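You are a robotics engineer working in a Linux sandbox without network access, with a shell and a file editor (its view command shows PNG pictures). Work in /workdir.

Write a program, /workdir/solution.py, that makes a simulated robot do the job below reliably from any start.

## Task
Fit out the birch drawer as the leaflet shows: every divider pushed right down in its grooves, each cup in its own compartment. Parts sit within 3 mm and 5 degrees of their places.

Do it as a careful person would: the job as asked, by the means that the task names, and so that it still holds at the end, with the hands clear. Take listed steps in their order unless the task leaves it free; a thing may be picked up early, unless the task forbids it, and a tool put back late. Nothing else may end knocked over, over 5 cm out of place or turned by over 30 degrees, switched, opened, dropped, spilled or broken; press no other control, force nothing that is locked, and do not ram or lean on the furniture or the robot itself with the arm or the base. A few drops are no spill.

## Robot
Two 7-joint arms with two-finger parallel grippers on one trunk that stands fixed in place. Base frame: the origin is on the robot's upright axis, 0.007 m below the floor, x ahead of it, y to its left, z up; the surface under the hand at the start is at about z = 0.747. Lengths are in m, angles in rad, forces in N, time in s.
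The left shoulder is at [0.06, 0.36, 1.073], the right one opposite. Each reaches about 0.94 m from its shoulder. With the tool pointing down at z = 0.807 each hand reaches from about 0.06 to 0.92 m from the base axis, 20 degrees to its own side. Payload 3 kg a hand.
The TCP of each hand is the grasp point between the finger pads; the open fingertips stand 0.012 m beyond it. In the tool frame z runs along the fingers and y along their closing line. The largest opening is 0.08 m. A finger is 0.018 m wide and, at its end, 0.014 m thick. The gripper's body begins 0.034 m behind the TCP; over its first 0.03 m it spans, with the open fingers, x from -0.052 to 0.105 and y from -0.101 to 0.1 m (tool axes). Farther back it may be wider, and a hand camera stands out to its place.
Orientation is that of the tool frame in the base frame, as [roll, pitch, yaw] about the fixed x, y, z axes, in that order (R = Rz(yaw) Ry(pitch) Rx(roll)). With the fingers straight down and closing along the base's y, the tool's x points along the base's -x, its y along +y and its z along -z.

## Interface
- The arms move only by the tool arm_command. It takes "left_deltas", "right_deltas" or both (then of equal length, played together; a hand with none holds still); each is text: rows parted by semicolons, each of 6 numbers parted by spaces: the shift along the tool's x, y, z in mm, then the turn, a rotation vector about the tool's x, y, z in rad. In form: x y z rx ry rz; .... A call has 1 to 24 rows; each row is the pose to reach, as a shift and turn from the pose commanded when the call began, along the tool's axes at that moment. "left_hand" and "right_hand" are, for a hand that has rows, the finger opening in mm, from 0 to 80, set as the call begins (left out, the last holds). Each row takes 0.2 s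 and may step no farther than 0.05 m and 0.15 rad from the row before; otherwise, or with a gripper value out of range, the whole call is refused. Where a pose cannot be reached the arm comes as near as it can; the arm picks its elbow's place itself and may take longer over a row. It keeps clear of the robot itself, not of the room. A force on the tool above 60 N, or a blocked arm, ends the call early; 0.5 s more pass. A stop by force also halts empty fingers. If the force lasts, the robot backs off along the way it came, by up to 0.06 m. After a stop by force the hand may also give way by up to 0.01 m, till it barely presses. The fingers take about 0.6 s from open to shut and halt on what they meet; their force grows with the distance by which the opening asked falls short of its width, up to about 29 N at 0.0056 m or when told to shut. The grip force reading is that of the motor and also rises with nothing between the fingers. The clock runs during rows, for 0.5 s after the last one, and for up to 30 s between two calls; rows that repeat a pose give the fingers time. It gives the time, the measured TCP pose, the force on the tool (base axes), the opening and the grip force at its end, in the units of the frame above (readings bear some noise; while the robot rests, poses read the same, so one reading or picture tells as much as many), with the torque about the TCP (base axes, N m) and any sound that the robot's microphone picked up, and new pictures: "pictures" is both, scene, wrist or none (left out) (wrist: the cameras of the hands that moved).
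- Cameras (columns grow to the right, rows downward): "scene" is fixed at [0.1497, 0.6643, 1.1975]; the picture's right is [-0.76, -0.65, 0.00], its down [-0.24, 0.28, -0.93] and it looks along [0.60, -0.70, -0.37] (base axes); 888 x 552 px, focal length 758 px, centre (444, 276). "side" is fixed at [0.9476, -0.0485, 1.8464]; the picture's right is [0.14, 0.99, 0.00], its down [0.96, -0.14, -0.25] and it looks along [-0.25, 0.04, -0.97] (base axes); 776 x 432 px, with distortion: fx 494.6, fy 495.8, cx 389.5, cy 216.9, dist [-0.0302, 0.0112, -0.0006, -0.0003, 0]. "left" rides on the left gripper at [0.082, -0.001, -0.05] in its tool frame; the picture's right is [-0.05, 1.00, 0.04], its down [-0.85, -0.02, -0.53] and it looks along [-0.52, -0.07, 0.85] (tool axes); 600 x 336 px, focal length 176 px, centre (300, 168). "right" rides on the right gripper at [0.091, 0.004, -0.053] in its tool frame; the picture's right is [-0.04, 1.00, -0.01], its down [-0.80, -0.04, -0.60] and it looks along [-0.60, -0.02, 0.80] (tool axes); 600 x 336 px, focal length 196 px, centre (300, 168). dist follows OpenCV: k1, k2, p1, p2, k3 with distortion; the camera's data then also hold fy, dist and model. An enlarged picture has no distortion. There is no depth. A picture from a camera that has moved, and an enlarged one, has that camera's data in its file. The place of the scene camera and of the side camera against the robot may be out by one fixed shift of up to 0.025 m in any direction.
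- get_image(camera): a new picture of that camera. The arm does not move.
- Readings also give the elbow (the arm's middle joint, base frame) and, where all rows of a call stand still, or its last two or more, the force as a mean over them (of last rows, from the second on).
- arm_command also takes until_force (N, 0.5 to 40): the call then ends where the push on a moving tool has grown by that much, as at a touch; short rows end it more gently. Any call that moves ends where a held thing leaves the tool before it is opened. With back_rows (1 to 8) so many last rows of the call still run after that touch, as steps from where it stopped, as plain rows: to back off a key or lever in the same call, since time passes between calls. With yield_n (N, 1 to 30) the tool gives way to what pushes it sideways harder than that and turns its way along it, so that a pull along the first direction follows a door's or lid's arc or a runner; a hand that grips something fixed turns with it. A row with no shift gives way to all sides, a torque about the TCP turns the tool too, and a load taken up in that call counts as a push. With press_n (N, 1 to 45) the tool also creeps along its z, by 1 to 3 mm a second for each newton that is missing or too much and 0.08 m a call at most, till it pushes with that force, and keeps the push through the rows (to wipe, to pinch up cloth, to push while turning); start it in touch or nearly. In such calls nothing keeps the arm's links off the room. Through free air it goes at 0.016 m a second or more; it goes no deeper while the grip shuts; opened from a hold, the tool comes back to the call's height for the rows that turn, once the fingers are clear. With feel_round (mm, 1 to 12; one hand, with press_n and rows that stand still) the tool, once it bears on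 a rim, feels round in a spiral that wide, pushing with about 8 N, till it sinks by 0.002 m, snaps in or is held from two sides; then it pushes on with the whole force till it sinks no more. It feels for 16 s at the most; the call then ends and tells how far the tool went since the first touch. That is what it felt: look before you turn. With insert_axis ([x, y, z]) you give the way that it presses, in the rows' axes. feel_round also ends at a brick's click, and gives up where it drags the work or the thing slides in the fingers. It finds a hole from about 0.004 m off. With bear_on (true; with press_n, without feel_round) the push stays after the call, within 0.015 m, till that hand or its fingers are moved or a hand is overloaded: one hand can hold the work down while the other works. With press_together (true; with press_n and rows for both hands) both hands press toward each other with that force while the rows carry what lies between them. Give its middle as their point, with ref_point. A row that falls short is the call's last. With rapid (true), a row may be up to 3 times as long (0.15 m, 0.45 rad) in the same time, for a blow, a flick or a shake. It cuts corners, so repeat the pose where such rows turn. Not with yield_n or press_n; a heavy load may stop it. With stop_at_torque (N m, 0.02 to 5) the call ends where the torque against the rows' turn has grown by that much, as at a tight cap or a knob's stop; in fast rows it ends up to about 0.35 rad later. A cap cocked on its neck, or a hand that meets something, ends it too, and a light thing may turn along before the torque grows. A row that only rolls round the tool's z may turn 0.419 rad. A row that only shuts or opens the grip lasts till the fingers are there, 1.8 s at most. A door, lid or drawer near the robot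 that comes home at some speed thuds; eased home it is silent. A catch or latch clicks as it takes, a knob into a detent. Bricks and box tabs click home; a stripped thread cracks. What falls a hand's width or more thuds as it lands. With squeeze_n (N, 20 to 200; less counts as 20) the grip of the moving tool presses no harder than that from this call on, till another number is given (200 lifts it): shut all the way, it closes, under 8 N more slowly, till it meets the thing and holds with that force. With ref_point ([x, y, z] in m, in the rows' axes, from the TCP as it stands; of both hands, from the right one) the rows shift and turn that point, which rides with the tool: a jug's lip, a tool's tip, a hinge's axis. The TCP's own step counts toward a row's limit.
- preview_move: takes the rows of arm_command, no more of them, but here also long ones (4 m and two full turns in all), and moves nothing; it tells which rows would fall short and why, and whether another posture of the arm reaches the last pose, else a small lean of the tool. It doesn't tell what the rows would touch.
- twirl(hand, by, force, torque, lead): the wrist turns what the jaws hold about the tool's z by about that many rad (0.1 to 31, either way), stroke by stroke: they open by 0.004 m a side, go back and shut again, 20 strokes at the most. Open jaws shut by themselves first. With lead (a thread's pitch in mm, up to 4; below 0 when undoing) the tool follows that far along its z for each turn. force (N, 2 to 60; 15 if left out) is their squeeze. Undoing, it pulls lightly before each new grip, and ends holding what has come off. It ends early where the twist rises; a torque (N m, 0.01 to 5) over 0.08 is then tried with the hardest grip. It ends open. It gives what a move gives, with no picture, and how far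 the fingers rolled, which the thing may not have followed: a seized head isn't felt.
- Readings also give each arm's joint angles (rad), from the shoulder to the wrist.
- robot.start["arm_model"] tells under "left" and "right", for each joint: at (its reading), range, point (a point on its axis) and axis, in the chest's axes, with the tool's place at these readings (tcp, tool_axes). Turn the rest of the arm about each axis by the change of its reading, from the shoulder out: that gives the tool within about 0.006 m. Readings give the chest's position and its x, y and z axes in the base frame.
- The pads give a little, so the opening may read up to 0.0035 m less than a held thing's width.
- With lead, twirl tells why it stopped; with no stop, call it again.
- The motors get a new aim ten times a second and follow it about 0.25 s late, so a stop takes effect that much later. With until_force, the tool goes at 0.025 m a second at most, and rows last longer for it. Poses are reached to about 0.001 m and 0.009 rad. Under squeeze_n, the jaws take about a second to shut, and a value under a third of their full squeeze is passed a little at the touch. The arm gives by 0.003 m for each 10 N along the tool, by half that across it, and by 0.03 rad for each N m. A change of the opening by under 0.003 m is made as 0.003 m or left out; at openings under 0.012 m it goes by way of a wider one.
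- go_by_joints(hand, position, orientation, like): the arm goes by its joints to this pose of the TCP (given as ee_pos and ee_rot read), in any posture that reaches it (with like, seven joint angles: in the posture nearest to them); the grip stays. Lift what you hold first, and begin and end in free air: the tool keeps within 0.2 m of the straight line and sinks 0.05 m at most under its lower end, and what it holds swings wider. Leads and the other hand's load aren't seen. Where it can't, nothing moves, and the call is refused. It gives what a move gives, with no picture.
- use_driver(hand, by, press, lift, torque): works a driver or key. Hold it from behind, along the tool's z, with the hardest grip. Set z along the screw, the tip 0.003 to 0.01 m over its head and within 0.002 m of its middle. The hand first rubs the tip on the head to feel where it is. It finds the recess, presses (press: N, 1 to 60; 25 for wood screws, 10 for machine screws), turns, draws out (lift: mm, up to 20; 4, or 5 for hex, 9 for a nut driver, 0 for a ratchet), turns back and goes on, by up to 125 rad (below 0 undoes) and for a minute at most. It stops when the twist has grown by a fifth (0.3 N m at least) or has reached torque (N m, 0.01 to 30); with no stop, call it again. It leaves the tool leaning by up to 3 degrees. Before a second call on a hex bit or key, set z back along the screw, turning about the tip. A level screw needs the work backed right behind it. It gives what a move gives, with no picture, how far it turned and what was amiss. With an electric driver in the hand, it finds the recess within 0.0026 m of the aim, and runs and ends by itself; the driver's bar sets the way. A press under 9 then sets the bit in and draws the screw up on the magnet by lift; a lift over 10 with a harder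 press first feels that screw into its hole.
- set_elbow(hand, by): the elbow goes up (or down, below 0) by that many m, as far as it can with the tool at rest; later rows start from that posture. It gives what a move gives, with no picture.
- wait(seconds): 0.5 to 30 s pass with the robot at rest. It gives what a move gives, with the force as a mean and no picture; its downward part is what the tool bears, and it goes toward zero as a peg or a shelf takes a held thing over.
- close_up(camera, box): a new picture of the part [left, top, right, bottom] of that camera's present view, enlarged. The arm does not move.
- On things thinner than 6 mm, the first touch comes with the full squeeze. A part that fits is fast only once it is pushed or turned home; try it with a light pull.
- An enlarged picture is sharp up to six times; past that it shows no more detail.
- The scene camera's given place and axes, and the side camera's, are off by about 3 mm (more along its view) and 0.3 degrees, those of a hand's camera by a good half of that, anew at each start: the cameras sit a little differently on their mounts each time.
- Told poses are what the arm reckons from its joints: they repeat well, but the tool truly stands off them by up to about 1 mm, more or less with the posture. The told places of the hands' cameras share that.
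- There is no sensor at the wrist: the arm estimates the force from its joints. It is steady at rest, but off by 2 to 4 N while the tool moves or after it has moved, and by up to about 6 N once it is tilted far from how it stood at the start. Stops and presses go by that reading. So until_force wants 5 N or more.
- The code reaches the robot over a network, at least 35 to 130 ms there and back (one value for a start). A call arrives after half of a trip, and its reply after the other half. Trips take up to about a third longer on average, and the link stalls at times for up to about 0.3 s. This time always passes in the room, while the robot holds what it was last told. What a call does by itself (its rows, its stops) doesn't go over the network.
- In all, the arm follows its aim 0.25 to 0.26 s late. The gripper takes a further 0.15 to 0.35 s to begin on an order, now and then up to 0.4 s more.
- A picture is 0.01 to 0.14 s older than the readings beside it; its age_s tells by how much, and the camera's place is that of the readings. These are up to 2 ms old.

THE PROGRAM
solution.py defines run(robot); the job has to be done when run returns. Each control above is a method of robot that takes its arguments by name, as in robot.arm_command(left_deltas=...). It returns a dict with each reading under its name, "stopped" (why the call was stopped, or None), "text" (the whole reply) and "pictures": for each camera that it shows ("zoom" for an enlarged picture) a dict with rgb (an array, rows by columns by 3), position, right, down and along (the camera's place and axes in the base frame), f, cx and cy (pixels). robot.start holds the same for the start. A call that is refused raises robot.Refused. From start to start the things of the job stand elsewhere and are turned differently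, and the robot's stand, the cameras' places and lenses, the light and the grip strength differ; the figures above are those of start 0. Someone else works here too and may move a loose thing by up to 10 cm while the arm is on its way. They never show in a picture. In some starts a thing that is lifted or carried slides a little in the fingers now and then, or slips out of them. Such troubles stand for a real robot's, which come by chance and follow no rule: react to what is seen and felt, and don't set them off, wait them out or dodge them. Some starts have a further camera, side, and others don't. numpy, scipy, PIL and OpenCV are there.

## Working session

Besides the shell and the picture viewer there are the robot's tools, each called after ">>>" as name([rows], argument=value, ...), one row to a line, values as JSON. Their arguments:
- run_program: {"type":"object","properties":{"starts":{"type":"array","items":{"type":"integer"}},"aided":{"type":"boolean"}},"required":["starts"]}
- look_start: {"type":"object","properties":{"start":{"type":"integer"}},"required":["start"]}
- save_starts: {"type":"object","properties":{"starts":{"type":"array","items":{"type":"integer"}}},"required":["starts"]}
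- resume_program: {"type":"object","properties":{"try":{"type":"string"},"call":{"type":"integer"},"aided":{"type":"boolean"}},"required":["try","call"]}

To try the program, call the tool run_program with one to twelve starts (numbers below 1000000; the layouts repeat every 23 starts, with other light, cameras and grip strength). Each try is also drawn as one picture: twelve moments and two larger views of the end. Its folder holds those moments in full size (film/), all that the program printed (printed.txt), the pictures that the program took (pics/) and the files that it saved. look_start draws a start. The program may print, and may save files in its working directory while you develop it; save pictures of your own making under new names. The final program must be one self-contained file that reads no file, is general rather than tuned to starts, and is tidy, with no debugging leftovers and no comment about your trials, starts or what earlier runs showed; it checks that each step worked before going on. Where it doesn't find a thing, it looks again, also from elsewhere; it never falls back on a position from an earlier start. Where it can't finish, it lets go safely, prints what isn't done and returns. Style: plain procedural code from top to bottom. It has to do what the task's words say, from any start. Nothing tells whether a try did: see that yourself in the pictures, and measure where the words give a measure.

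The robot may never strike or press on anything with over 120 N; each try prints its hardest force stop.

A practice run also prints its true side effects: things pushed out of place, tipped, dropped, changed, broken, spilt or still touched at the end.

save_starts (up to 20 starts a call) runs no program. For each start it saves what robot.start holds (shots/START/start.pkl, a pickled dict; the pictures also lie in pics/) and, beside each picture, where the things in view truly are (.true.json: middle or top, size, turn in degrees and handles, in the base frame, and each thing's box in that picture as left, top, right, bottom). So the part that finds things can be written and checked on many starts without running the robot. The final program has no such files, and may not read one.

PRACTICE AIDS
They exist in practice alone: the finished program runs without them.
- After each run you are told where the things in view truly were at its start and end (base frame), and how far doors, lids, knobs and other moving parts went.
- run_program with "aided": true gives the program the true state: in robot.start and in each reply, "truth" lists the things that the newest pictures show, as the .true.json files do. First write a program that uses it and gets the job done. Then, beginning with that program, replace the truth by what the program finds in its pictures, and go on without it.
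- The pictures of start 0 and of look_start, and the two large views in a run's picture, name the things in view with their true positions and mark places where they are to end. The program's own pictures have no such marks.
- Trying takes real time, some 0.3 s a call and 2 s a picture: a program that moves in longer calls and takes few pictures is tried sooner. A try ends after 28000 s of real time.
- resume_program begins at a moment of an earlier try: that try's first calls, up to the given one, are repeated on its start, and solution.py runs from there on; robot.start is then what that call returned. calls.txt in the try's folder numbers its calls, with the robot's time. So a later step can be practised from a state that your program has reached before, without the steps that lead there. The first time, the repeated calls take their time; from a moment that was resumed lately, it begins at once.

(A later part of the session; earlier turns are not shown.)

```bash
cd /workdir && cat src/20_vision.py
```

```text
# ---------------------------------------------------------------- shapes

def grooved_line(start, end, grooves):
    """Corners from start to end, with grooves cut to the left at these distances from the middle."""
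    start, end = np.array(start), np.array(end)
    along = (end - start) / norm(end - start)
    deep = np.array([-along[1], along[0]]) * GROOVE_DEPTH
    corners = [start]
    for at in sorted(grooves):
        near, far = ((start + end) / 2 + along * (at + side * GROOVE_WIDTH / 2) for side in (-1, 1))
        corners += [near, near + deep, far + deep, far]
    return corners


def ring(corners, z):
    points = np.c_[corners, np.full(len(corners), z)]
    return np.stack([points, np.roll(points, -1, 0)], 1)


def prism(corners, bottom, top):
    low, high = ring(corners, bottom), ring(corners, top)
    return np.concatenate([high, low, np.stack([low[:, 0], high[:, 0]], 1)])


def make_shapes():
    """Edges and solid boxes of each kind of thing, about the middle of its underside."""
    columns, rows = COLUMN * np.array([-1.5, -0.5, 0.5, 1.5]), ROW * np.array([-1, 0, 1])
    shapes = {}
    for kind, grooves in (('rail', columns), ('grooved', rows), ('short', np.zeros(0))):
        x, y = LENGTH[kind] / 2, THICK / 2
        corners = grooved_line([-x, -y], [x, -y], grooves) + [[x, -y]] + grooved_line([x, y], [-x, y], grooves) + [[-x, y]]
        starts, ends = np.r_[-x, grooves + GROOVE_WIDTH / 2], np.r_[grooves - GROOVE_WIDTH / 2, x]
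        boxes = [[[a, -y, 0], [b, y, HEIGHT]] for a, b in zip(starts, ends)]
        boxes.append([[-x, GROOVE_DEPTH - y, 0], [x, y - GROOVE_DEPTH, HEIGHT]])
        shapes[kind] = {'edges': prism(corners, 0, HEIGHT), 'boxes': np.array(boxes)}

    a, b, top = DRAWER_DEPTH / 2, DRAWER_WIDTH / 2, DRAWER_HEIGHT
    x, y = a - WALL, b - WALL
    sides = np.r_[GROOVED_X + rows, RAIL_X]
    inner = (grooved_line([-x, -y], [-x, y], columns) + grooved_line([-x, y], [x, y], sides)
             + grooved_line([x, y], [x, -y], columns) + grooved_line([x, -y], [-x, -y], -sides))
    boxes = [[[-a, -b, 0], [a, b, FLOOR]]]
    for side in (-1, 1):
        boxes.append([[side * (x + GROOVE_DEPTH), -b, 0], [side * a, b, top]])
        boxes.append([[-a, side * (y + GROOVE_DEPTH), 0], [a, side * b, top]])
        for u, v in zip(np.r_[-b, columns + GROOVE_WIDTH / 2], np.r_[columns - GROOVE_WIDTH / 2, b]):
            boxes.append([[side * x, u, 0], [side * a, v, top]])
        for u, v in zip(np.r_[-a, sides + GROOVE_WIDTH / 2], np.r_[sides - GROOVE_WIDTH / 2, a]):
            boxes.append([[u, side * y, 0], [v, side * b, top]])
    outer = prism([[-a, -b], [a, -b], [a, b], [-a, b]], 0, top)
    shapes['drawer'] = {'edges': np.concatenate([outer, prism(inner, FLOOR, top)]), 'boxes': np.sort(boxes, 1)}

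    angles = np.linspace(0, 2 * np.pi, 48, endpoint=False)
    circle = np.c_[np.cos(angles), np.sin(angles)]
    rings = ((CUP_RADIUS, CUP_HEIGHT), (CUP_RADIUS - CUP_WALL, CUP_HEIGHT), (CUP_RADIUS - 0.0006, 0.0006))
    shapes['cup'] = {'edges': np.concatenate([ring(circle * radius, z) for radius, z in rings]),
                     'boxes': np.array([[[-u, -v, 0], [u, v, CUP_HEIGHT]] for u, v in circle[2:11:2] * CUP_RADIUS])}

    y, z = LEAFLET_WIDTH / 2, LEAFLET_HEIGHT
    shapes['leaflet'] = {'edges': np.roll(ring([[-y, 0], [y, 0], [y, z], [-y, z]], 0), 1, 2), 'boxes': np.array([[[0, -y, 0], [0.1, y, z]]])}
    return shapes


SHAPES = make_shapes()


def shape(kind, scale=None):
    scale = 1 if kind == 'leaflet' else scale or S['scale']
    return SHAPES[kind]['edges'] * scale, SHAPES[kind]['boxes'] * scale


def along_edges(edges, counts):
    """So many evenly spread points on each edge, and the edge's direction at each."""
    index = np.repeat(np.arange(len(edges)), counts)
    share = (np.arange(len(index)) - np.repeat(np.cumsum(counts) - counts, counts) + 0.5) / counts[index]
    run = (edges[:, 1] - edges[:, 0])[index]
    return edges[index, 0] + run * share[:, None], run / norm(run, axis=1, keepdims=True)


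def finger_boxes(width):
    parts = ((0, 0.0145, -0.007, 0.0105), (0.005, 0.021, -0.017, -0.008), (0.011, 0.027, -0.035, -0.017))
    return np.sort([[[-0.0095, side * (width / 2 + inner), back], [0.0095, side * (width / 2 + outer), front]]
                    for side in (-1, 1) for inner, outer, back, front in parts], 1)


def hand_boxes(width):
    """Boxes round all that the hand hides from its camera, in the tool's axes."""
    body = [[[-0.022, -0.102, -0.11], [0.022, 0.102, -0.034]], [[-0.052, -0.018, -0.08], [-0.022, 0.018, -0.034]]]
    return np.concatenate([body, finger_boxes(width) + [[-0.001], [0.001]]])


# ---------------------------------------------------------------- pictures

def eye_of(picture):
    axes = Rotation.from_matrix(np.c_[picture['right'], picture['down'], picture['along']]).as_matrix()
    return pose(picture['position'], axes)


def project(view, points):
    """Pixel places of points, counted so that the first pixel's middle is 0."""
    local = carry(inv(view['eye']), points)
    return local[..., :2] / np.maximum(local[..., 2:], 1e-4) * view['f'] + view['centre'] - 0.5


def in_frame(view, pixels, margin=0):
    return ((pixels > margin) & (pixels < np.array(view['image'].shape[1::-1]) - 1 - margin)).all(-1)


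def read_pixels(image, pixels):
    flat = np.clip(pixels, -10, 10000).astype(np.float32).reshape(len(pixels), -1, 2)
    values = cv2.remap(image, flat, None, cv2.INTER_LINEAR, borderMode=cv2.BORDER_REPLICATE)
    return values.reshape(pixels.shape[:-1] + image.shape[2:])


def solid(thing):
    return thing['T'], shape(thing['kind'])[1]


def hidden(view, points, solids):
    """Which points lie behind the camera's own hand or one of the solids."""
    behind = np.zeros(len(points), bool)
    for T, boxes in list(solids) + view['blinds']:
        eye = carry(inv(T), view['eye'][:3, 3])
        rays = (carry(inv(T), points) - eye)[:, None] + 1e-12
        low, high = (boxes[:, 0] + 0.0001 - eye) / rays, (boxes[:, 1] - 0.0001 - eye) / rays
        enter, leave = np.minimum(low, high).max(2), np.maximum(low, high).min(2)
        behind |= ((enter < leave) & (enter < 1) & (leave > 0)).any(1)
    return behind


def edge_field(image, blur=0.8):
    """Edges as doubled directions (cos, sin), nearly 1 long on the crest of any clear edge."""
    image = cv2.GaussianBlur(image, (0, 0), blur)
    gx, gy = (cv2.Scharr(image, cv2.CV_32F, *order) / 32 for order in ((1, 0), (0, 1)))
    field = np.dstack([(gx * gx - gy * gy).sum(2), (2 * gx * gy).sum(2)])
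    power = norm(field, axis=2) + 1e-9
    strength = np.sqrt(power)
    crest = cv2.dilate(strength, np.ones((3, 3), np.uint8))
    weight = (strength / crest) ** 2 * strength / (strength + 2.5)
    return (field * (weight / power)[..., None]).astype(np.float32)


def doubled(directions):
    """Doubled direction of the normal to lines with these directions."""
    angle = 2 * np.arctan2(directions[..., 1], directions[..., 0])
    return -np.stack([np.cos(angle), np.sin(angle)], -1)


def detect(views, outline, z, centre, half, yaws, pitch, count=1, solids=()):
    """Best places (score, x, y, yaw) for a level outline at height z, within `half` of the centre."""
    radius = int(norm(outline[..., :2], axis=2).max() / pitch) + 2
    xs, ys = (c + pitch * np.arange(-int(h / pitch) - radius, int(h / pitch) + radius + 1) for c, h in zip(centre, half))
    grid = np.dstack(np.broadcast_arrays(xs[None], ys[:, None], z))
    total, number = 0, 0.2
    for view in views:
        pixels, rays = project(view, grid), view['eye'][:3, 3] - grid
        coarse = grid[::3, ::3]
        seen = in_frame(view, pixels[::3, ::3], 4)
        seen[seen] = ~hidden(view, coarse[seen], solids)
        weight = (cv2.resize(seen.astype(np.float32), grid.shape[1::-1]) > 0.9) * (rays[..., 2] / norm(rays, axis=2)) ** 4
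        shrink = pitch * view['f'] / rays[0, 0, 2]
        image = cv2.GaussianBlur(view['image'], (0, 0), 0.3 * shrink) if shrink > 1.3 else view['image']
        total, number = total + edge_field(read_pixels(image, pixels), 0.6) * weight[..., None], number + weight
    field = (total / number[..., None]).astype(np.float32)

    lengths = norm(outline[:, 1] - outline[:, 0], axis=1)
    counts = np.ceil(lengths / (0.25 * pitch)).astype(int)
    points, directions = along_edges(outline, counts)
    weights = np.repeat(lengths / counts, counts)
    lengthwise = np.abs(directions[:, 0]) > 0.707
    best, best_yaw = np.zeros((2, len(ys) - 2 * radius, len(xs) - 2 * radius))
    for yaw in yaws:
        R = turn(UP * yaw)
        cells = np.rint(points @ R.T / pitch).astype(int) + radius
        score = 1
        for group in (lengthwise, ~lengthwise):
            kernel = np.zeros((2 * radius + 1, 2 * radius + 1, 2), np.float32)
            marks = doubled(directions[group] @ R.T) * (weights[group] / weights[group].sum())[:, None]
            np.add.at(kernel, (cells[group, 1], cells[group, 0]), marks)
            score = score * np.maximum(cv2.matchTemplate(field, kernel, cv2.TM_CCORR) + 0.02, 0)
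        best_yaw[score > best] = yaw
        best = np.maximum(best, score)
    rows, columns = np.nonzero(best == cv2.dilate(best, np.ones((5, 5), np.uint8)))
    order = np.argsort(-best[rows, columns])[:count]
    return [(np.sqrt(best[r, c]), xs[c + radius], ys[r + radius], best_yaw[r, c]) for r, c in zip(rows[order], columns[order])]


def visible_marks(view, edges, T, solids, spacing=4.0):
    """Points and directions, a few pixels apart, on those edges of a thing at T that the view shows."""
    lengths = norm(edges[:, 1] - edges[:, 0], axis=1)
    nearest = norm(carry(T, edges.mean(1)) - view['eye'][:3, 3], axis=1)
    counts = np.clip(lengths * view['f'] / nearest / spacing + 0.3, 1, 250).astype(int)
    points, directions = along_edges(edges, counts)
    pixels = project(view, carry(T, points))
    stride = norm(project(view, carry(T, points + directions * np.repeat(lengths / np.maximum(counts, 1), counts)[:, None])) - pixels, axis=1)
    keep = in_frame(view, pixels, 4) & (np.diff(np.floor(np.cumsum(np.minimum(stride / spacing, 1))), prepend=0) > 0)
    keep[keep] = ~hidden(view, carry(T, points[keep]), solids)
    return points[keep], directions[keep]


def find_edges(view, points, directions, reach):
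    """For points on edges: how far off, in pixels, the picture has edges, how strong they are,
    and by how many pixels each point's edge moves with the point."""
    pixels = project(view, points)
    tangent = project(view, points + 1e-4 * directions) - pixels
    tangent /= norm(tangent, axis=1, keepdims=True) + 1e-12
    normal = tangent[:, ::-1] * [-1, 1]
    slope = np.stack([((project(view, points + 1e-5 * axis) - pixels) * normal).sum(1) / 1e-5 for axis in np.eye(3)], 1)
    steps = np.arange(-reach - 1.5, reach + 1.6, 0.5)
    spots = pixels[:, None, None] + steps[:, None, None] * normal[:, None, None] + np.array([[-1.2], [0], [1.2]]) * tangent[:, None, None]
    profile = read_pixels(view['smooth'], spots).mean(2)
    rise = norm(profile[:, 2:] - profile[:, :-2], axis=2)
    before, here, after = rise[:, :-2], rise[:, 1:-1], rise[:, 2:]
    crest = (here > before) & (here >= after) & (here > 2.0)
    offsets = steps[2:-2] + 0.25 * (after - before) / np.maximum(2 * here - before - after, 1e-6)
    return np.where(crest, offsets, 0), np.where(crest, here, 0), slope


def fit_edges(views, edges, boxes, T, give, reach=3.0, solids=()):
    """Moves a shape from T till its edges lie on those in the views. `give` tells how far it may
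    shift and turn along its own axes, and grow. Gives pose, growth and the share of edges found."""
    give = np.array(give, float) + 1e-9
    moved, growth, share = np.zeros(7), 1.0, 0.0
    for width in (reach, max(0.6 * reach, 1.5), 1.5, 1.0):
        offsets, strengths, slopes = [], [], []
        for view in views:
            points, directions = visible_marks(view, edges * growth, T, list(solids) + [(T, boxes * growth)])
            if len(points):
                offset, strength, slope = find_edges(view, carry(T, points), directions @ T[:3, :3].T, np.ceil(2 * width))
                slope = slope @ T[:3, :3]
                offsets.append(offset)
                strengths.append(strength)
                slopes.append(np.c_[slope, np.cross(points, slope), (points * slope).sum(1)])
        if sum(map(len, offsets)) < 12:
            return T, growth, 0.0
        offsets, strengths, J = np.vstack(offsets), np.vstack(strengths), np.vstack(slopes) * give
        trust = strengths / (strengths + 6)
        step, each = np.zeros(7), np.arange(len(J))
        for _ in range(5):
            misses = offsets - (J @ step)[:, None]
            merit = trust / (1 + (misses / width) ** 2) ** 2
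            pick = merit.argmax(1)
            weight = merit[each, pick] * 4 / width ** 2
            step = np.linalg.solve(J.T @ (J * weight[:, None]) + np.eye(7), J.T @ (weight * offsets[each, pick]) - moved)
        moved += step
        T = T @ pose((step * give)[:3], turn((step * give)[3:6]))
        growth *= 1 + step[6] * give[6]
        share = ((np.abs(misses) < 0.9) & (strengths > 2.5)).any(1).mean()
    return T, growth, share


def best_shift(views, edges, boxes, T, shifts, solids=()):
    """The score and the pose, among T shifted along its own axes, whose edges lie best on those in the views."""
    total, count = np.zeros(len(shifts)), 1e-9
    for view in views:
        points, directions = visible_marks(view, edges, T, list(solids) + [(T, boxes)], spacing=8.0)
        if len(points):
            tangents = project(view, carry(T, points + 1e-4 * directions)) - project(view, carry(T, points))
            field = read_pixels(view['field'], project(view, carry(T, points + shifts[:, None])))
            total, count = total + (field * doubled(tangents)).sum((1, 2)), count + len(points)
    return total.max() / count, T @ pose(shifts[total.argmax()])


def lattice(halves, step):
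    axes = [np.arange(-round(half / step), round(half / step) + 1) * step for half in halves]
    return np.stack(np.meshgrid(*axes), -1).reshape(-1, 3)
```

```bash
cd /workdir && cat src/30_look.py src/40_plan.py
```

```text
# ---------------------------------------------------------------- looking

def other(hand):
    return HANDS[hand == 'left']


def side_of(hand):
    return 1 if hand == 'left' else -1


def parked(hand):
    return pose([0.35, 0.34 * side_of(hand), 1.06], tool_axes(0))


def park(hand):
    if norm(gap(S['aim'][hand], parked(hand))[0]) > 0.02:
        travel(hand, parked(hand), S['table'] + 0.18)


def snap(hand, points=None, most=4.0):
    """A view from a hand's camera, enlarged as far as the points, if any, allow."""
    camera = S['camera'][hand]
    size, zoom = camera['size'], 1.0
    if points is not None:
        pixels = np.clip(project(dict(camera, eye=tool(hand) @ camera['mount']), points), 0, size)
        low, high = pixels.min(0), pixels.max(0)
        zoom = min(most, *(size / (high - low + 1)))
    if zoom < 1.1:
        picture = S['robot'].get_image(camera=hand)['pictures'][hand]
    else:
        corner = np.clip((low + high - size / zoom) / 2, 0, size - size / zoom)
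        picture = S['robot'].close_up(camera=hand, box=np.r_[corner, corner + size / zoom].tolist())['pictures']['zoom']
    T = eye_of(picture) @ inv(camera['told'])
    image = picture['rgb'].astype(np.float32)
    return {'image': image, 'smooth': cv2.GaussianBlur(image, (0, 0), 0.6), 'field': edge_field(image),
            'f': picture['f'], 'centre': np.array([picture['cx'], picture['cy']]),
            'eye': T @ camera['mount'], 'tool': T, 'blinds': [(T, hand_boxes(opening(hand)))]}


def viewpoint(hand, target, yaw, tilt, distance):
    """The tool pose at which the camera faces along yaw and sees the target at that tilt from plumb."""
    axes = tool_axes(yaw, max(0.44 - tilt, -0.4))
    eye = target + distance * turn(UP * yaw) @ [-np.sin(tilt), 0, np.cos(tilt)]
    return pose(eye - axes @ S['camera'][hand]['mount'][:3, 3], axes)


def look(hand, target, yaw, tilt, distance):
    """Aims the camera at the target, as near to that tilt as the arm allows."""
    park(other(hand))
    for lean in np.arange(tilt, 1.0, 0.05):
        goal = viewpoint(hand, target, yaw, lean, distance)
        if reaches(hand, goal, 0.70):
            return travel(hand, goal, S['table'] + 0.18, rest=3)
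    return False


def watch(hand, T):
    """Brings the idle hand to where it sees the face of a board at T, from its own side of the table."""
    options = []
    for yaw in -side_of(hand) * np.radians(np.arange(30, 151, 5)):
        goal = viewpoint(hand, np.r_[T[:2, 3], S['table'] + 0.08], yaw, 1.15, 0.35)
        if reaches(hand, goal, 0.69) and goal[0, 3] < 0.8 and overhang(carry(goal, hand_points(hand, 0.08))) < 0.07:
            options.append((abs(np.cos(yaw - yaw_of(T))) ** 2 + 0.1 * abs(yaw), goal))
    travel(hand, min(options, key=lambda option: option[0])[1], S['table'] + 0.18, width=0.08, rest=3)


def calibrate(hand):
    """Finds how the camera truly sits on the hand, from the edges of the fingers."""
    travel(hand, pose([0.45, 0.3 * side_of(hand), 0.97], tool_axes(0, 0.7)), 0.97, rest=3, width=0.08)
    view = snap(hand, tool(hand)[None, :3, 3], 2.2)
    edges = np.array([[[9, 2, 9.54], [9, 13, 9.54]], [[9, 9.4, -4], [9, 9.4, 8.5]], [[9, 14.29, -4], [9, 14.29, 8.5]],
                      [[-9, 1, -5.48], [-9, 5.5, -5.48]], [[-7, 8.46, -5.48], [7, 8.46, -5.48]]]) / 1000 + [0, opening(hand) / 2, 0]
    edges, boxes = np.concatenate([edges, edges * [1, -1, 1]]), np.zeros((0, 2, 3))
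    view['blinds'] = []
    T = best_shift([view], edges, boxes, view['tool'], lattice([0.005] * 3, 0.0004))[1]
    T, _, share = fit_edges([view], edges, boxes, T, [0.002] * 3 + [0.0023] * 3 + [0], reach=2.0)
    if share > 0.4:
        S['camera'][hand]['mount'] = inv(T) @ view['eye']
    return share


def corners(kind, T, margin=0.0):
    boxes = shape(kind)[1]
    low, high = boxes[:, 0].min(0) - [margin, margin, 0], boxes[:, 1].max(0) + [margin, margin, 0]
    return carry(T, np.stack(np.meshgrid(*zip(low, high)), -1).reshape(-1, 3))


def outline(kind, scale=None):
    """The edges round the top of a standing thing."""
    edges = shape(kind, scale)[0]
    if kind in LENGTH:
        x, y, z = edges.max((0, 1))
        return ring([[-x, -y], [x, -y], [x, y], [-x, y]], z)
    return edges[(edges[..., 2] > edges[..., 2].max() - 1e-6).all(1)]


def find_drawer():
    """Finds the drawer, and with it the table's height and the scale of the kit."""
    for hand, y in (('left', 0.0), ('right', -0.1), ('left', 0.25), ('right', -0.3)):
        look(hand, [0.66, y, S['table'] + DRAWER_HEIGHT], -0.3 * side_of(hand), 0.3, 0.42)
        wide = snap(hand)
        yaws = np.radians(np.arange(-36, 37, 2))
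        score, x, y, yaw, scale = max(
            detect([wide], outline('drawer', s), S['table'] + DRAWER_HEIGHT * s, (0.64, y), (0.2, 0.35), yaws, 0.004)[0] + (s,)
            for s in np.arange(0.88, 1.13, 0.02))
        if score < 0.35:
            continue
        T, growth, _ = fit_edges([wide], *shape('drawer', scale), upright(x, y, S['table'], yaw), [0.01, 0.01, 0, 0, 0, 0.05, 0.03])
        S['scale'] = scale = scale * growth
        look(hand, carry(T, [-0.02, 0, DRAWER_HEIGHT]), -0.3 * side_of(hand), 0.3, 0.18)
        views = [snap(hand)]
        # One view leaves the distance open: a nearer one picks it along that view's rays.
        eye, trials = wide['eye'][:3, 3], []
        for k in np.arange(0.92, 1.08, 0.003):
            placed = pose(eye + (T[:3, 3] - eye) * k, T[:3, :3])
            trials.append(best_shift(views, *shape('drawer', scale * k), placed, lattice([0.002, 0.002, 0], 0.001)) + (scale * k,))
        _, T, scale = max(trials, key=lambda trial: trial[0])
        T, growth, share = fit_edges(views + [wide], *shape('drawer', scale), T, [0.01, 0.01, 0.01, 0, 0, 0.05, 0.03])
        if share > 0.5:
            # The grooves in the side walls tell which way round it stands.
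            edges, boxes = shape('drawer', scale * growth)
            grooves = edges[(abs(edges[:, 0, 0]) < 0.1 * scale) & (np.ptp(edges[..., 2], axis=1) > 0.01)]
            T = max((T, T @ upright(0, 0, 0, np.pi)), key=lambda T: best_shift(views, grooves, boxes, T, lattice([0.002, 0.002, 0], 0.0005))[0])
            S.update(drawer={'kind': 'drawer', 'T': T}, home=T[:3, 3], scale=scale * growth, table=T[2, 3])
            return wide
    raise Stuck('the drawer was not found')


def find_leaflet(views):
    soft = [dict(view, field=cv2.GaussianBlur(view['field'], (0, 0), view['f'] / 150)) for view in views]
    trials, fits = [], []
    for yaw in np.radians(np.arange(-30, 31, 1.5)):
        T = upright(*S['drawer']['T'][:3, 3] + [0.3, 0, LEAFLET_FOOT], yaw) @ pose(np.zeros(3), turn([0, LEAFLET_LEAN, 0]))
        trials.append(best_shift(soft, *shape('leaflet'), T, lattice([0.14, 0.22, 0], 0.004) @ T[:3, :3]))
    for _, T in sorted(trials, key=lambda trial: -trial[0])[:6]:
        for reach in (6.0, 4.0):
            T, _, share = fit_edges(views, *shape('leaflet'), T, [0.01, 0.01, 0.01, 0.02, 0, 0.02, 0], reach)
        fits.append((share, T))
    S['leaflet'] = {'kind': 'leaflet', 'T': max(fits, key=lambda fit: fit[0])[1]}
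    log('leaflet %.2f' % max(fit[0] for fit in fits), S['leaflet']['T'][:3, 3] * 1000, np.degrees(yaw_of(S['leaflet']['T'])))


def nearest_views(views, T, count=6):
    return sorted(views, key=lambda view: norm(view['eye'][:3, 3] - T[:3, 3]))[:count]


def blueness(views, T):
    rim = carry(T, outline('cup')[:, 0].reshape(2, -1, 3).mean(0))
    colours = []
    for view in nearest_views(views, T, 3):
        pixels = project(view, rim)
        colours.append(read_pixels(view['image'], pixels)[in_frame(view, pixels) & ~hidden(view, rim, [])])
    colour = np.median(np.concatenate(colours + [np.ones((1, 3))]), 0)
    return (colour[2] - colour[0]) / colour.sum()


def name_cups(views):
    cups = [thing for thing in S['things'] if thing['kind'] == 'cup' and 'place' not in thing]
    names = [name for name in CUPS if all(thing['name'] != name for thing in fitted())]
    for cup, name in zip(sorted(cups, key=lambda cup: blueness(views, cup['T'])), names):
        cup['name'] = name


def missing(kind):
    return COUNT[kind] - sum(thing['kind'] == kind for thing in S['things'])


def find_standing(views, kind, floor):
    """Adds to the known things those of this kind that the views show standing at that height."""
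    top, solids = outline(kind), [solid(thing) for thing in [S['drawer']] + S['things']]
    yaws = [0] if kind == 'cup' else np.arange(0, np.pi, 0.0045 / LENGTH[kind])
    trials = []
    for _, x, y, yaw in detect(views, top, floor + top[0, 0, 2], (0.66, S['drawer']['T'][1, 3]), (0.4, 0.66), yaws, 0.002, 60, solids):
        T = upright(x, y, floor, yaw)
        near = nearest_views(views, T)
        T, _, share = fit_edges(near, *shape(kind), T, [0.002, 0.002, 0, 0, 0, 0.03 * (kind != 'cup'), 0], solids=solids)
        trials.append((share, T))
    trials.sort(key=lambda trial: -trial[0])
    for share, T in trials:
        inside = carry(T, box_points(shape(kind)[1] * [0.8, 0.5, 0.5], 0.004) + UP * 0.01)
        if missing(kind) and share > 0.55 and clearance(inside, [S['drawer']] + S['things']) > 0:
            S['things'].append({'kind': kind, 'T': T, 'name': kind})
            log('   found', S['things'][-1]['name'], '%.2f' % share, T[:3, 3] * 1000, '%.0f' % np.degrees(yaw_of(T)), off(S['things'][-1]))


def look_down(targets):
    views = []
    for x, y in targets:
        hand = HANDS[int(y < S['drawer']['T'][1, 3] / 2)]
        target = np.array([x, y, S['table'] + 0.05])
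        look(hand, target, 0, 0.1, 0.26)
        views.append(snap(hand, [target], 1.5))
    return views


def move_drawer_to(T):
    S['drawer']['T'] = T
    for thing in fitted():
        thing['T'] = T @ thing['place']


def follow_drawer(views):
    T, top = S['drawer']['T'], outline('drawer')
    yaws = yaw_of(T) + np.radians(np.arange(-30, 31, 1))
    _, x, y, yaw = detect(views, top, S['table'] + top[0, 0, 2], T[:2, 3], (0.15, 0.15), yaws, 0.003)[0]
    T, _, share = fit_edges(views, *shape('drawer'), upright(x, y, S['table'], yaw), [0.005, 0.005, 0, 0, 0, 0.03, 0], reach=4.0)
    log('   follow', mm(S['drawer']['T'], T), '%.2f' % share)
    move_drawer_to(T)


def survey():
    """Looks all over the table, a second time from elsewhere if need be, for the parts that are not fitted yet."""
    S['things'], views = fitted(), []
    first = [(-0.17, 0.11), (0.02, 0.11), (0.2, 0.11), (0.2, 0.36), (0.02, 0.36), (-0.15, 0.33)]
    second = [(-0.26, 0.04), (-0.06, 0.02), (0.14, 0.02), (0.12, 0.24), (0.1, 0.42), (-0.07, 0.42), (-0.07, 0.24), (-0.26, 0.24)]
    for spots in (first, second):
        middle = S['drawer']['T'][:2, 3]
        views += look_down([middle + (x, side * y) for side in (1, -1) for x, y in spots] + [middle + (spots[1][0], 0.54)])
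        follow_drawer(views)
        for kind in COUNT:
            for floor in ([0] if kind == 'cup' else [RACK_FLOOR * S['scale'], 0]):
                if missing(kind):
                    find_standing(views, kind, S['table'] + floor)
        if not any(map(missing, COUNT)):
            name_cups(views)
            mark_ground()
            return views
    raise Stuck('not all parts were found')


# ---------------------------------------------------------------- planning

def box_points(boxes, spacing=0.011):
    points = []
    for low, high in boxes:
        axes = [np.linspace(a, b, int(np.ceil((b - a) / spacing)) + 1) for a, b in zip(low, high)]
        points.append(np.stack(np.meshgrid(*axes), -1).reshape(-1, 3))
    return np.concatenate(points)


def hand_points(hand, width):
    """Points all over the parts of the hand and its camera that could meet something."""
    body = [[[-0.018, -0.101, -0.032], [0.018, 0.101, -0.032]], [[-0.029, -0.103, -0.056], [0.029, 0.103, -0.056]],
            [[-0.053, -0.016, -0.08], [-0.032, 0.016, -0.043]]]
    body += [[[-0.02, y, -0.095], [0.02, y, -0.04]] for y in (-0.104, 0.104)]
    camera = carry(S['camera'][hand]['mount'], box_points([[[-0.015, -0.015, -0.028], [0.015, 0.015, 0]]]))
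    return np.concatenate([box_points(body), box_points(finger_boxes(width)), camera])


def clearance(points, things, most=None):
    """How far the points keep from the things: up to `most` or else their height over the table."""
    least = most or points[:, 2].min() - S['table']
    for T, boxes in map(solid, things):
        local = carry(inv(T), points)
        near = local[np.maximum(boxes[:, 0].min(0) - local, local - boxes[:, 1].max(0)).max(1) < least, None]
        if len(near):
            least = min(least, np.maximum(boxes[:, 0] - near, near - boxes[:, 1]).max(2).min())
    return least


def mark_ground():
    """Widens the ground known to be free of walls to all that lies between the robot and the kit."""
    points = [corners(thing['kind'], thing['T']) for thing in S['things'] + [S['drawer']]]
    points += [[S['shoulder'][hand] + [0, 0.05 * side_of(hand), 0] for hand in HANDS]]
    S['ground'] = np.concatenate([S['ground']] + points)
    S['border'] = ConvexHull(S['ground'][:, :2]).equations


def overhang(points):
    return (points[:, :2] @ S['border'][:, :2].T + S['border'][:, 2]).max()


def fitted():
    return [thing for thing in S['things'] if 'place' in thing]


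def others(thing):
    return [S['drawer'], S['leaflet']] + [each for each in S['things'] if each is not thing]


def choices(*values):
    return [grid.ravel() for grid in np.meshgrid(*values)]


def grips(kind):
    """Ways to take a standing thing: their costs, the tool in the thing's axes as the fingers shut,
    and the tool in these axes once the thing hangs free between the pads."""
    scale = S['scale']
    if kind == 'cup':
        angle, yaw, pitch = choices(np.radians(np.arange(0, 360, 15)), [-np.pi / 2, np.pi / 2], np.arange(-8, 9) / 10)
        at = np.c_[np.c_[np.cos(angle), np.sin(angle)] * (CUP_RADIUS - CUP_WALL / 2), np.full(len(angle), CUP_HEIGHT - 0.002)]
        grip = pose(at * scale, tool_axes(angle + yaw, pitch))
        return 4 * abs(pitch), grip, grip
    offsets = np.array({'rail': [0, 0.022, 0.058, 0.078, 0.098, 0.136, 0.158, 0.18], 'grooved': [0.02, 0.058], 'short': [0, 0.012]}[kind])
    rolls = np.arange(-16, 17) / 20 if kind == 'rail' else np.arange(-4, 5) / 10
    offset, depth, yaw, pitch, roll = choices(np.union1d(offsets, -offsets), [0.01, 0.005, 0.001], [0, np.pi], np.arange(-9, 10) / 10, rolls)
    at = np.c_[offset * scale * np.cos(yaw), np.zeros(len(yaw)), HEIGHT * scale - depth]
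    cost = 50 * abs(offset + 0.002) + 4 * abs(pitch) + 15 * abs(roll) + 30 * np.maximum(abs(roll) - 0.4, 0) + (0.01 - depth) ** 2 * 25000
    return cost, pose(at, tool_axes(yaw, pitch, roll)), pose(at, tool_axes(yaw, pitch))


def alike(thing, goal):
    """The poses in which a thing looks as it does at the goal; the long rail is never swung round."""
    poses = [goal @ upright(0, 0, 0, angle) for angle in np.radians(np.arange(0, 360, 15 if thing['kind'] == 'cup' else 180))]
    return [T for T in poses if thing['kind'] != 'rail' or T[:3, 0] @ thing['T'][:3, 0] >= 0]


def strain(hand, T):
    """A cost for a stretched arm, a wound-up wrist or a hand that crowds the parked one."""
    distance, roll, _ = posture(hand, T)
    crowding = norm(T[..., :2, 3] - parked(other(hand))[:2, 3], axis=-1) < 0.28
    return 30 * np.maximum(distance - 0.68, 0) + 0.2 * abs(roll) + 2 * np.maximum(abs(roll - ROLL_MIDDLE[hand]) - 2.3, 0) + 99 * crowding


def plans(thing, goals, limit):
    """The cheapest way, under the limit, to bring a thing to one of the goals: cost, hand, grip, hold and its pose there."""
    kind, around = thing['kind'], others(thing)
    ends = np.array([T for goal in goals for T in alike(thing, goal)])
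    costs, all_grips, holds = grips(kind)
    starts, best = thing['T'] @ all_grips, None
    for hand in HANDS:
        leaving = hand_points(hand, RELEASE[kind])
        cost = np.where(reaches(hand, starts), costs + strain(hand, starts) / 2, np.inf)
        for T in S['failed']:
            cost += 6 * ((norm(starts[:, :3, 3] - T[:3, 3], axis=1) < 0.011) & (starts[:, :3, 0] @ T[:3, 0] > 0.9))
        for i in np.argsort(cost):
            if cost[i] >= limit:
                break
            stops = ends @ holds[i]
            total = np.where(reaches(hand, stops, STRETCH - 0.02), cost[i] + strain(hand, stops), np.inf)
            if total.min() >= limit:
                continue
            width = OPEN[kind] + 0.025 * norm(gap(all_grips[i], holds[i])[1])
            points = carry(starts[i], hand_points(hand, width))
            if clearance(points, around) < 0.002:
                continue
            if kind in ('cup', 'short'):
                total += 100 * max(overhang(points) - 0.05, 0)
            for k in np.argsort(total):
                if total[k] < limit and clearance(carry(stops[k], leaving), around) > 0.0025:
                    limit, best = total[k], (total[k], hand, width, all_grips[i], holds[i], ends[k])
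    return best


def leaflet():
    """The leaflet's steps: name, kind and place in the drawer's axes."""
    steps = [('rail', 'rail', RAIL_X, 0, np.pi / 2)]
    steps += [('grooved divider', 'grooved', GROOVED_X, COLUMN * k, 0) for k in (1.5, 0.5, -0.5, -1.5)]
    steps += [('back divider', 'short', BACK_X, COLUMN * k, 0) for k in (1.5, 0.5, -0.5)]
    steps += [('cross divider', 'short', GROOVED_X + ROW * row, COLUMN * k, np.pi / 2) for row, k in ((0, 2), (1, 1), (-1, -1), (0, -2))]
    steps += [(name, 'cup', BACK_X, COLUMN * k, 0) for name, k in (('white cup', 2), ('blue cup', 1), ('red cup', 0))]
    return [(name, kind, upright(*np.array([x, y, FLOOR]) * S['scale'], yaw)) for name, kind, x, y, yaw in steps]
```

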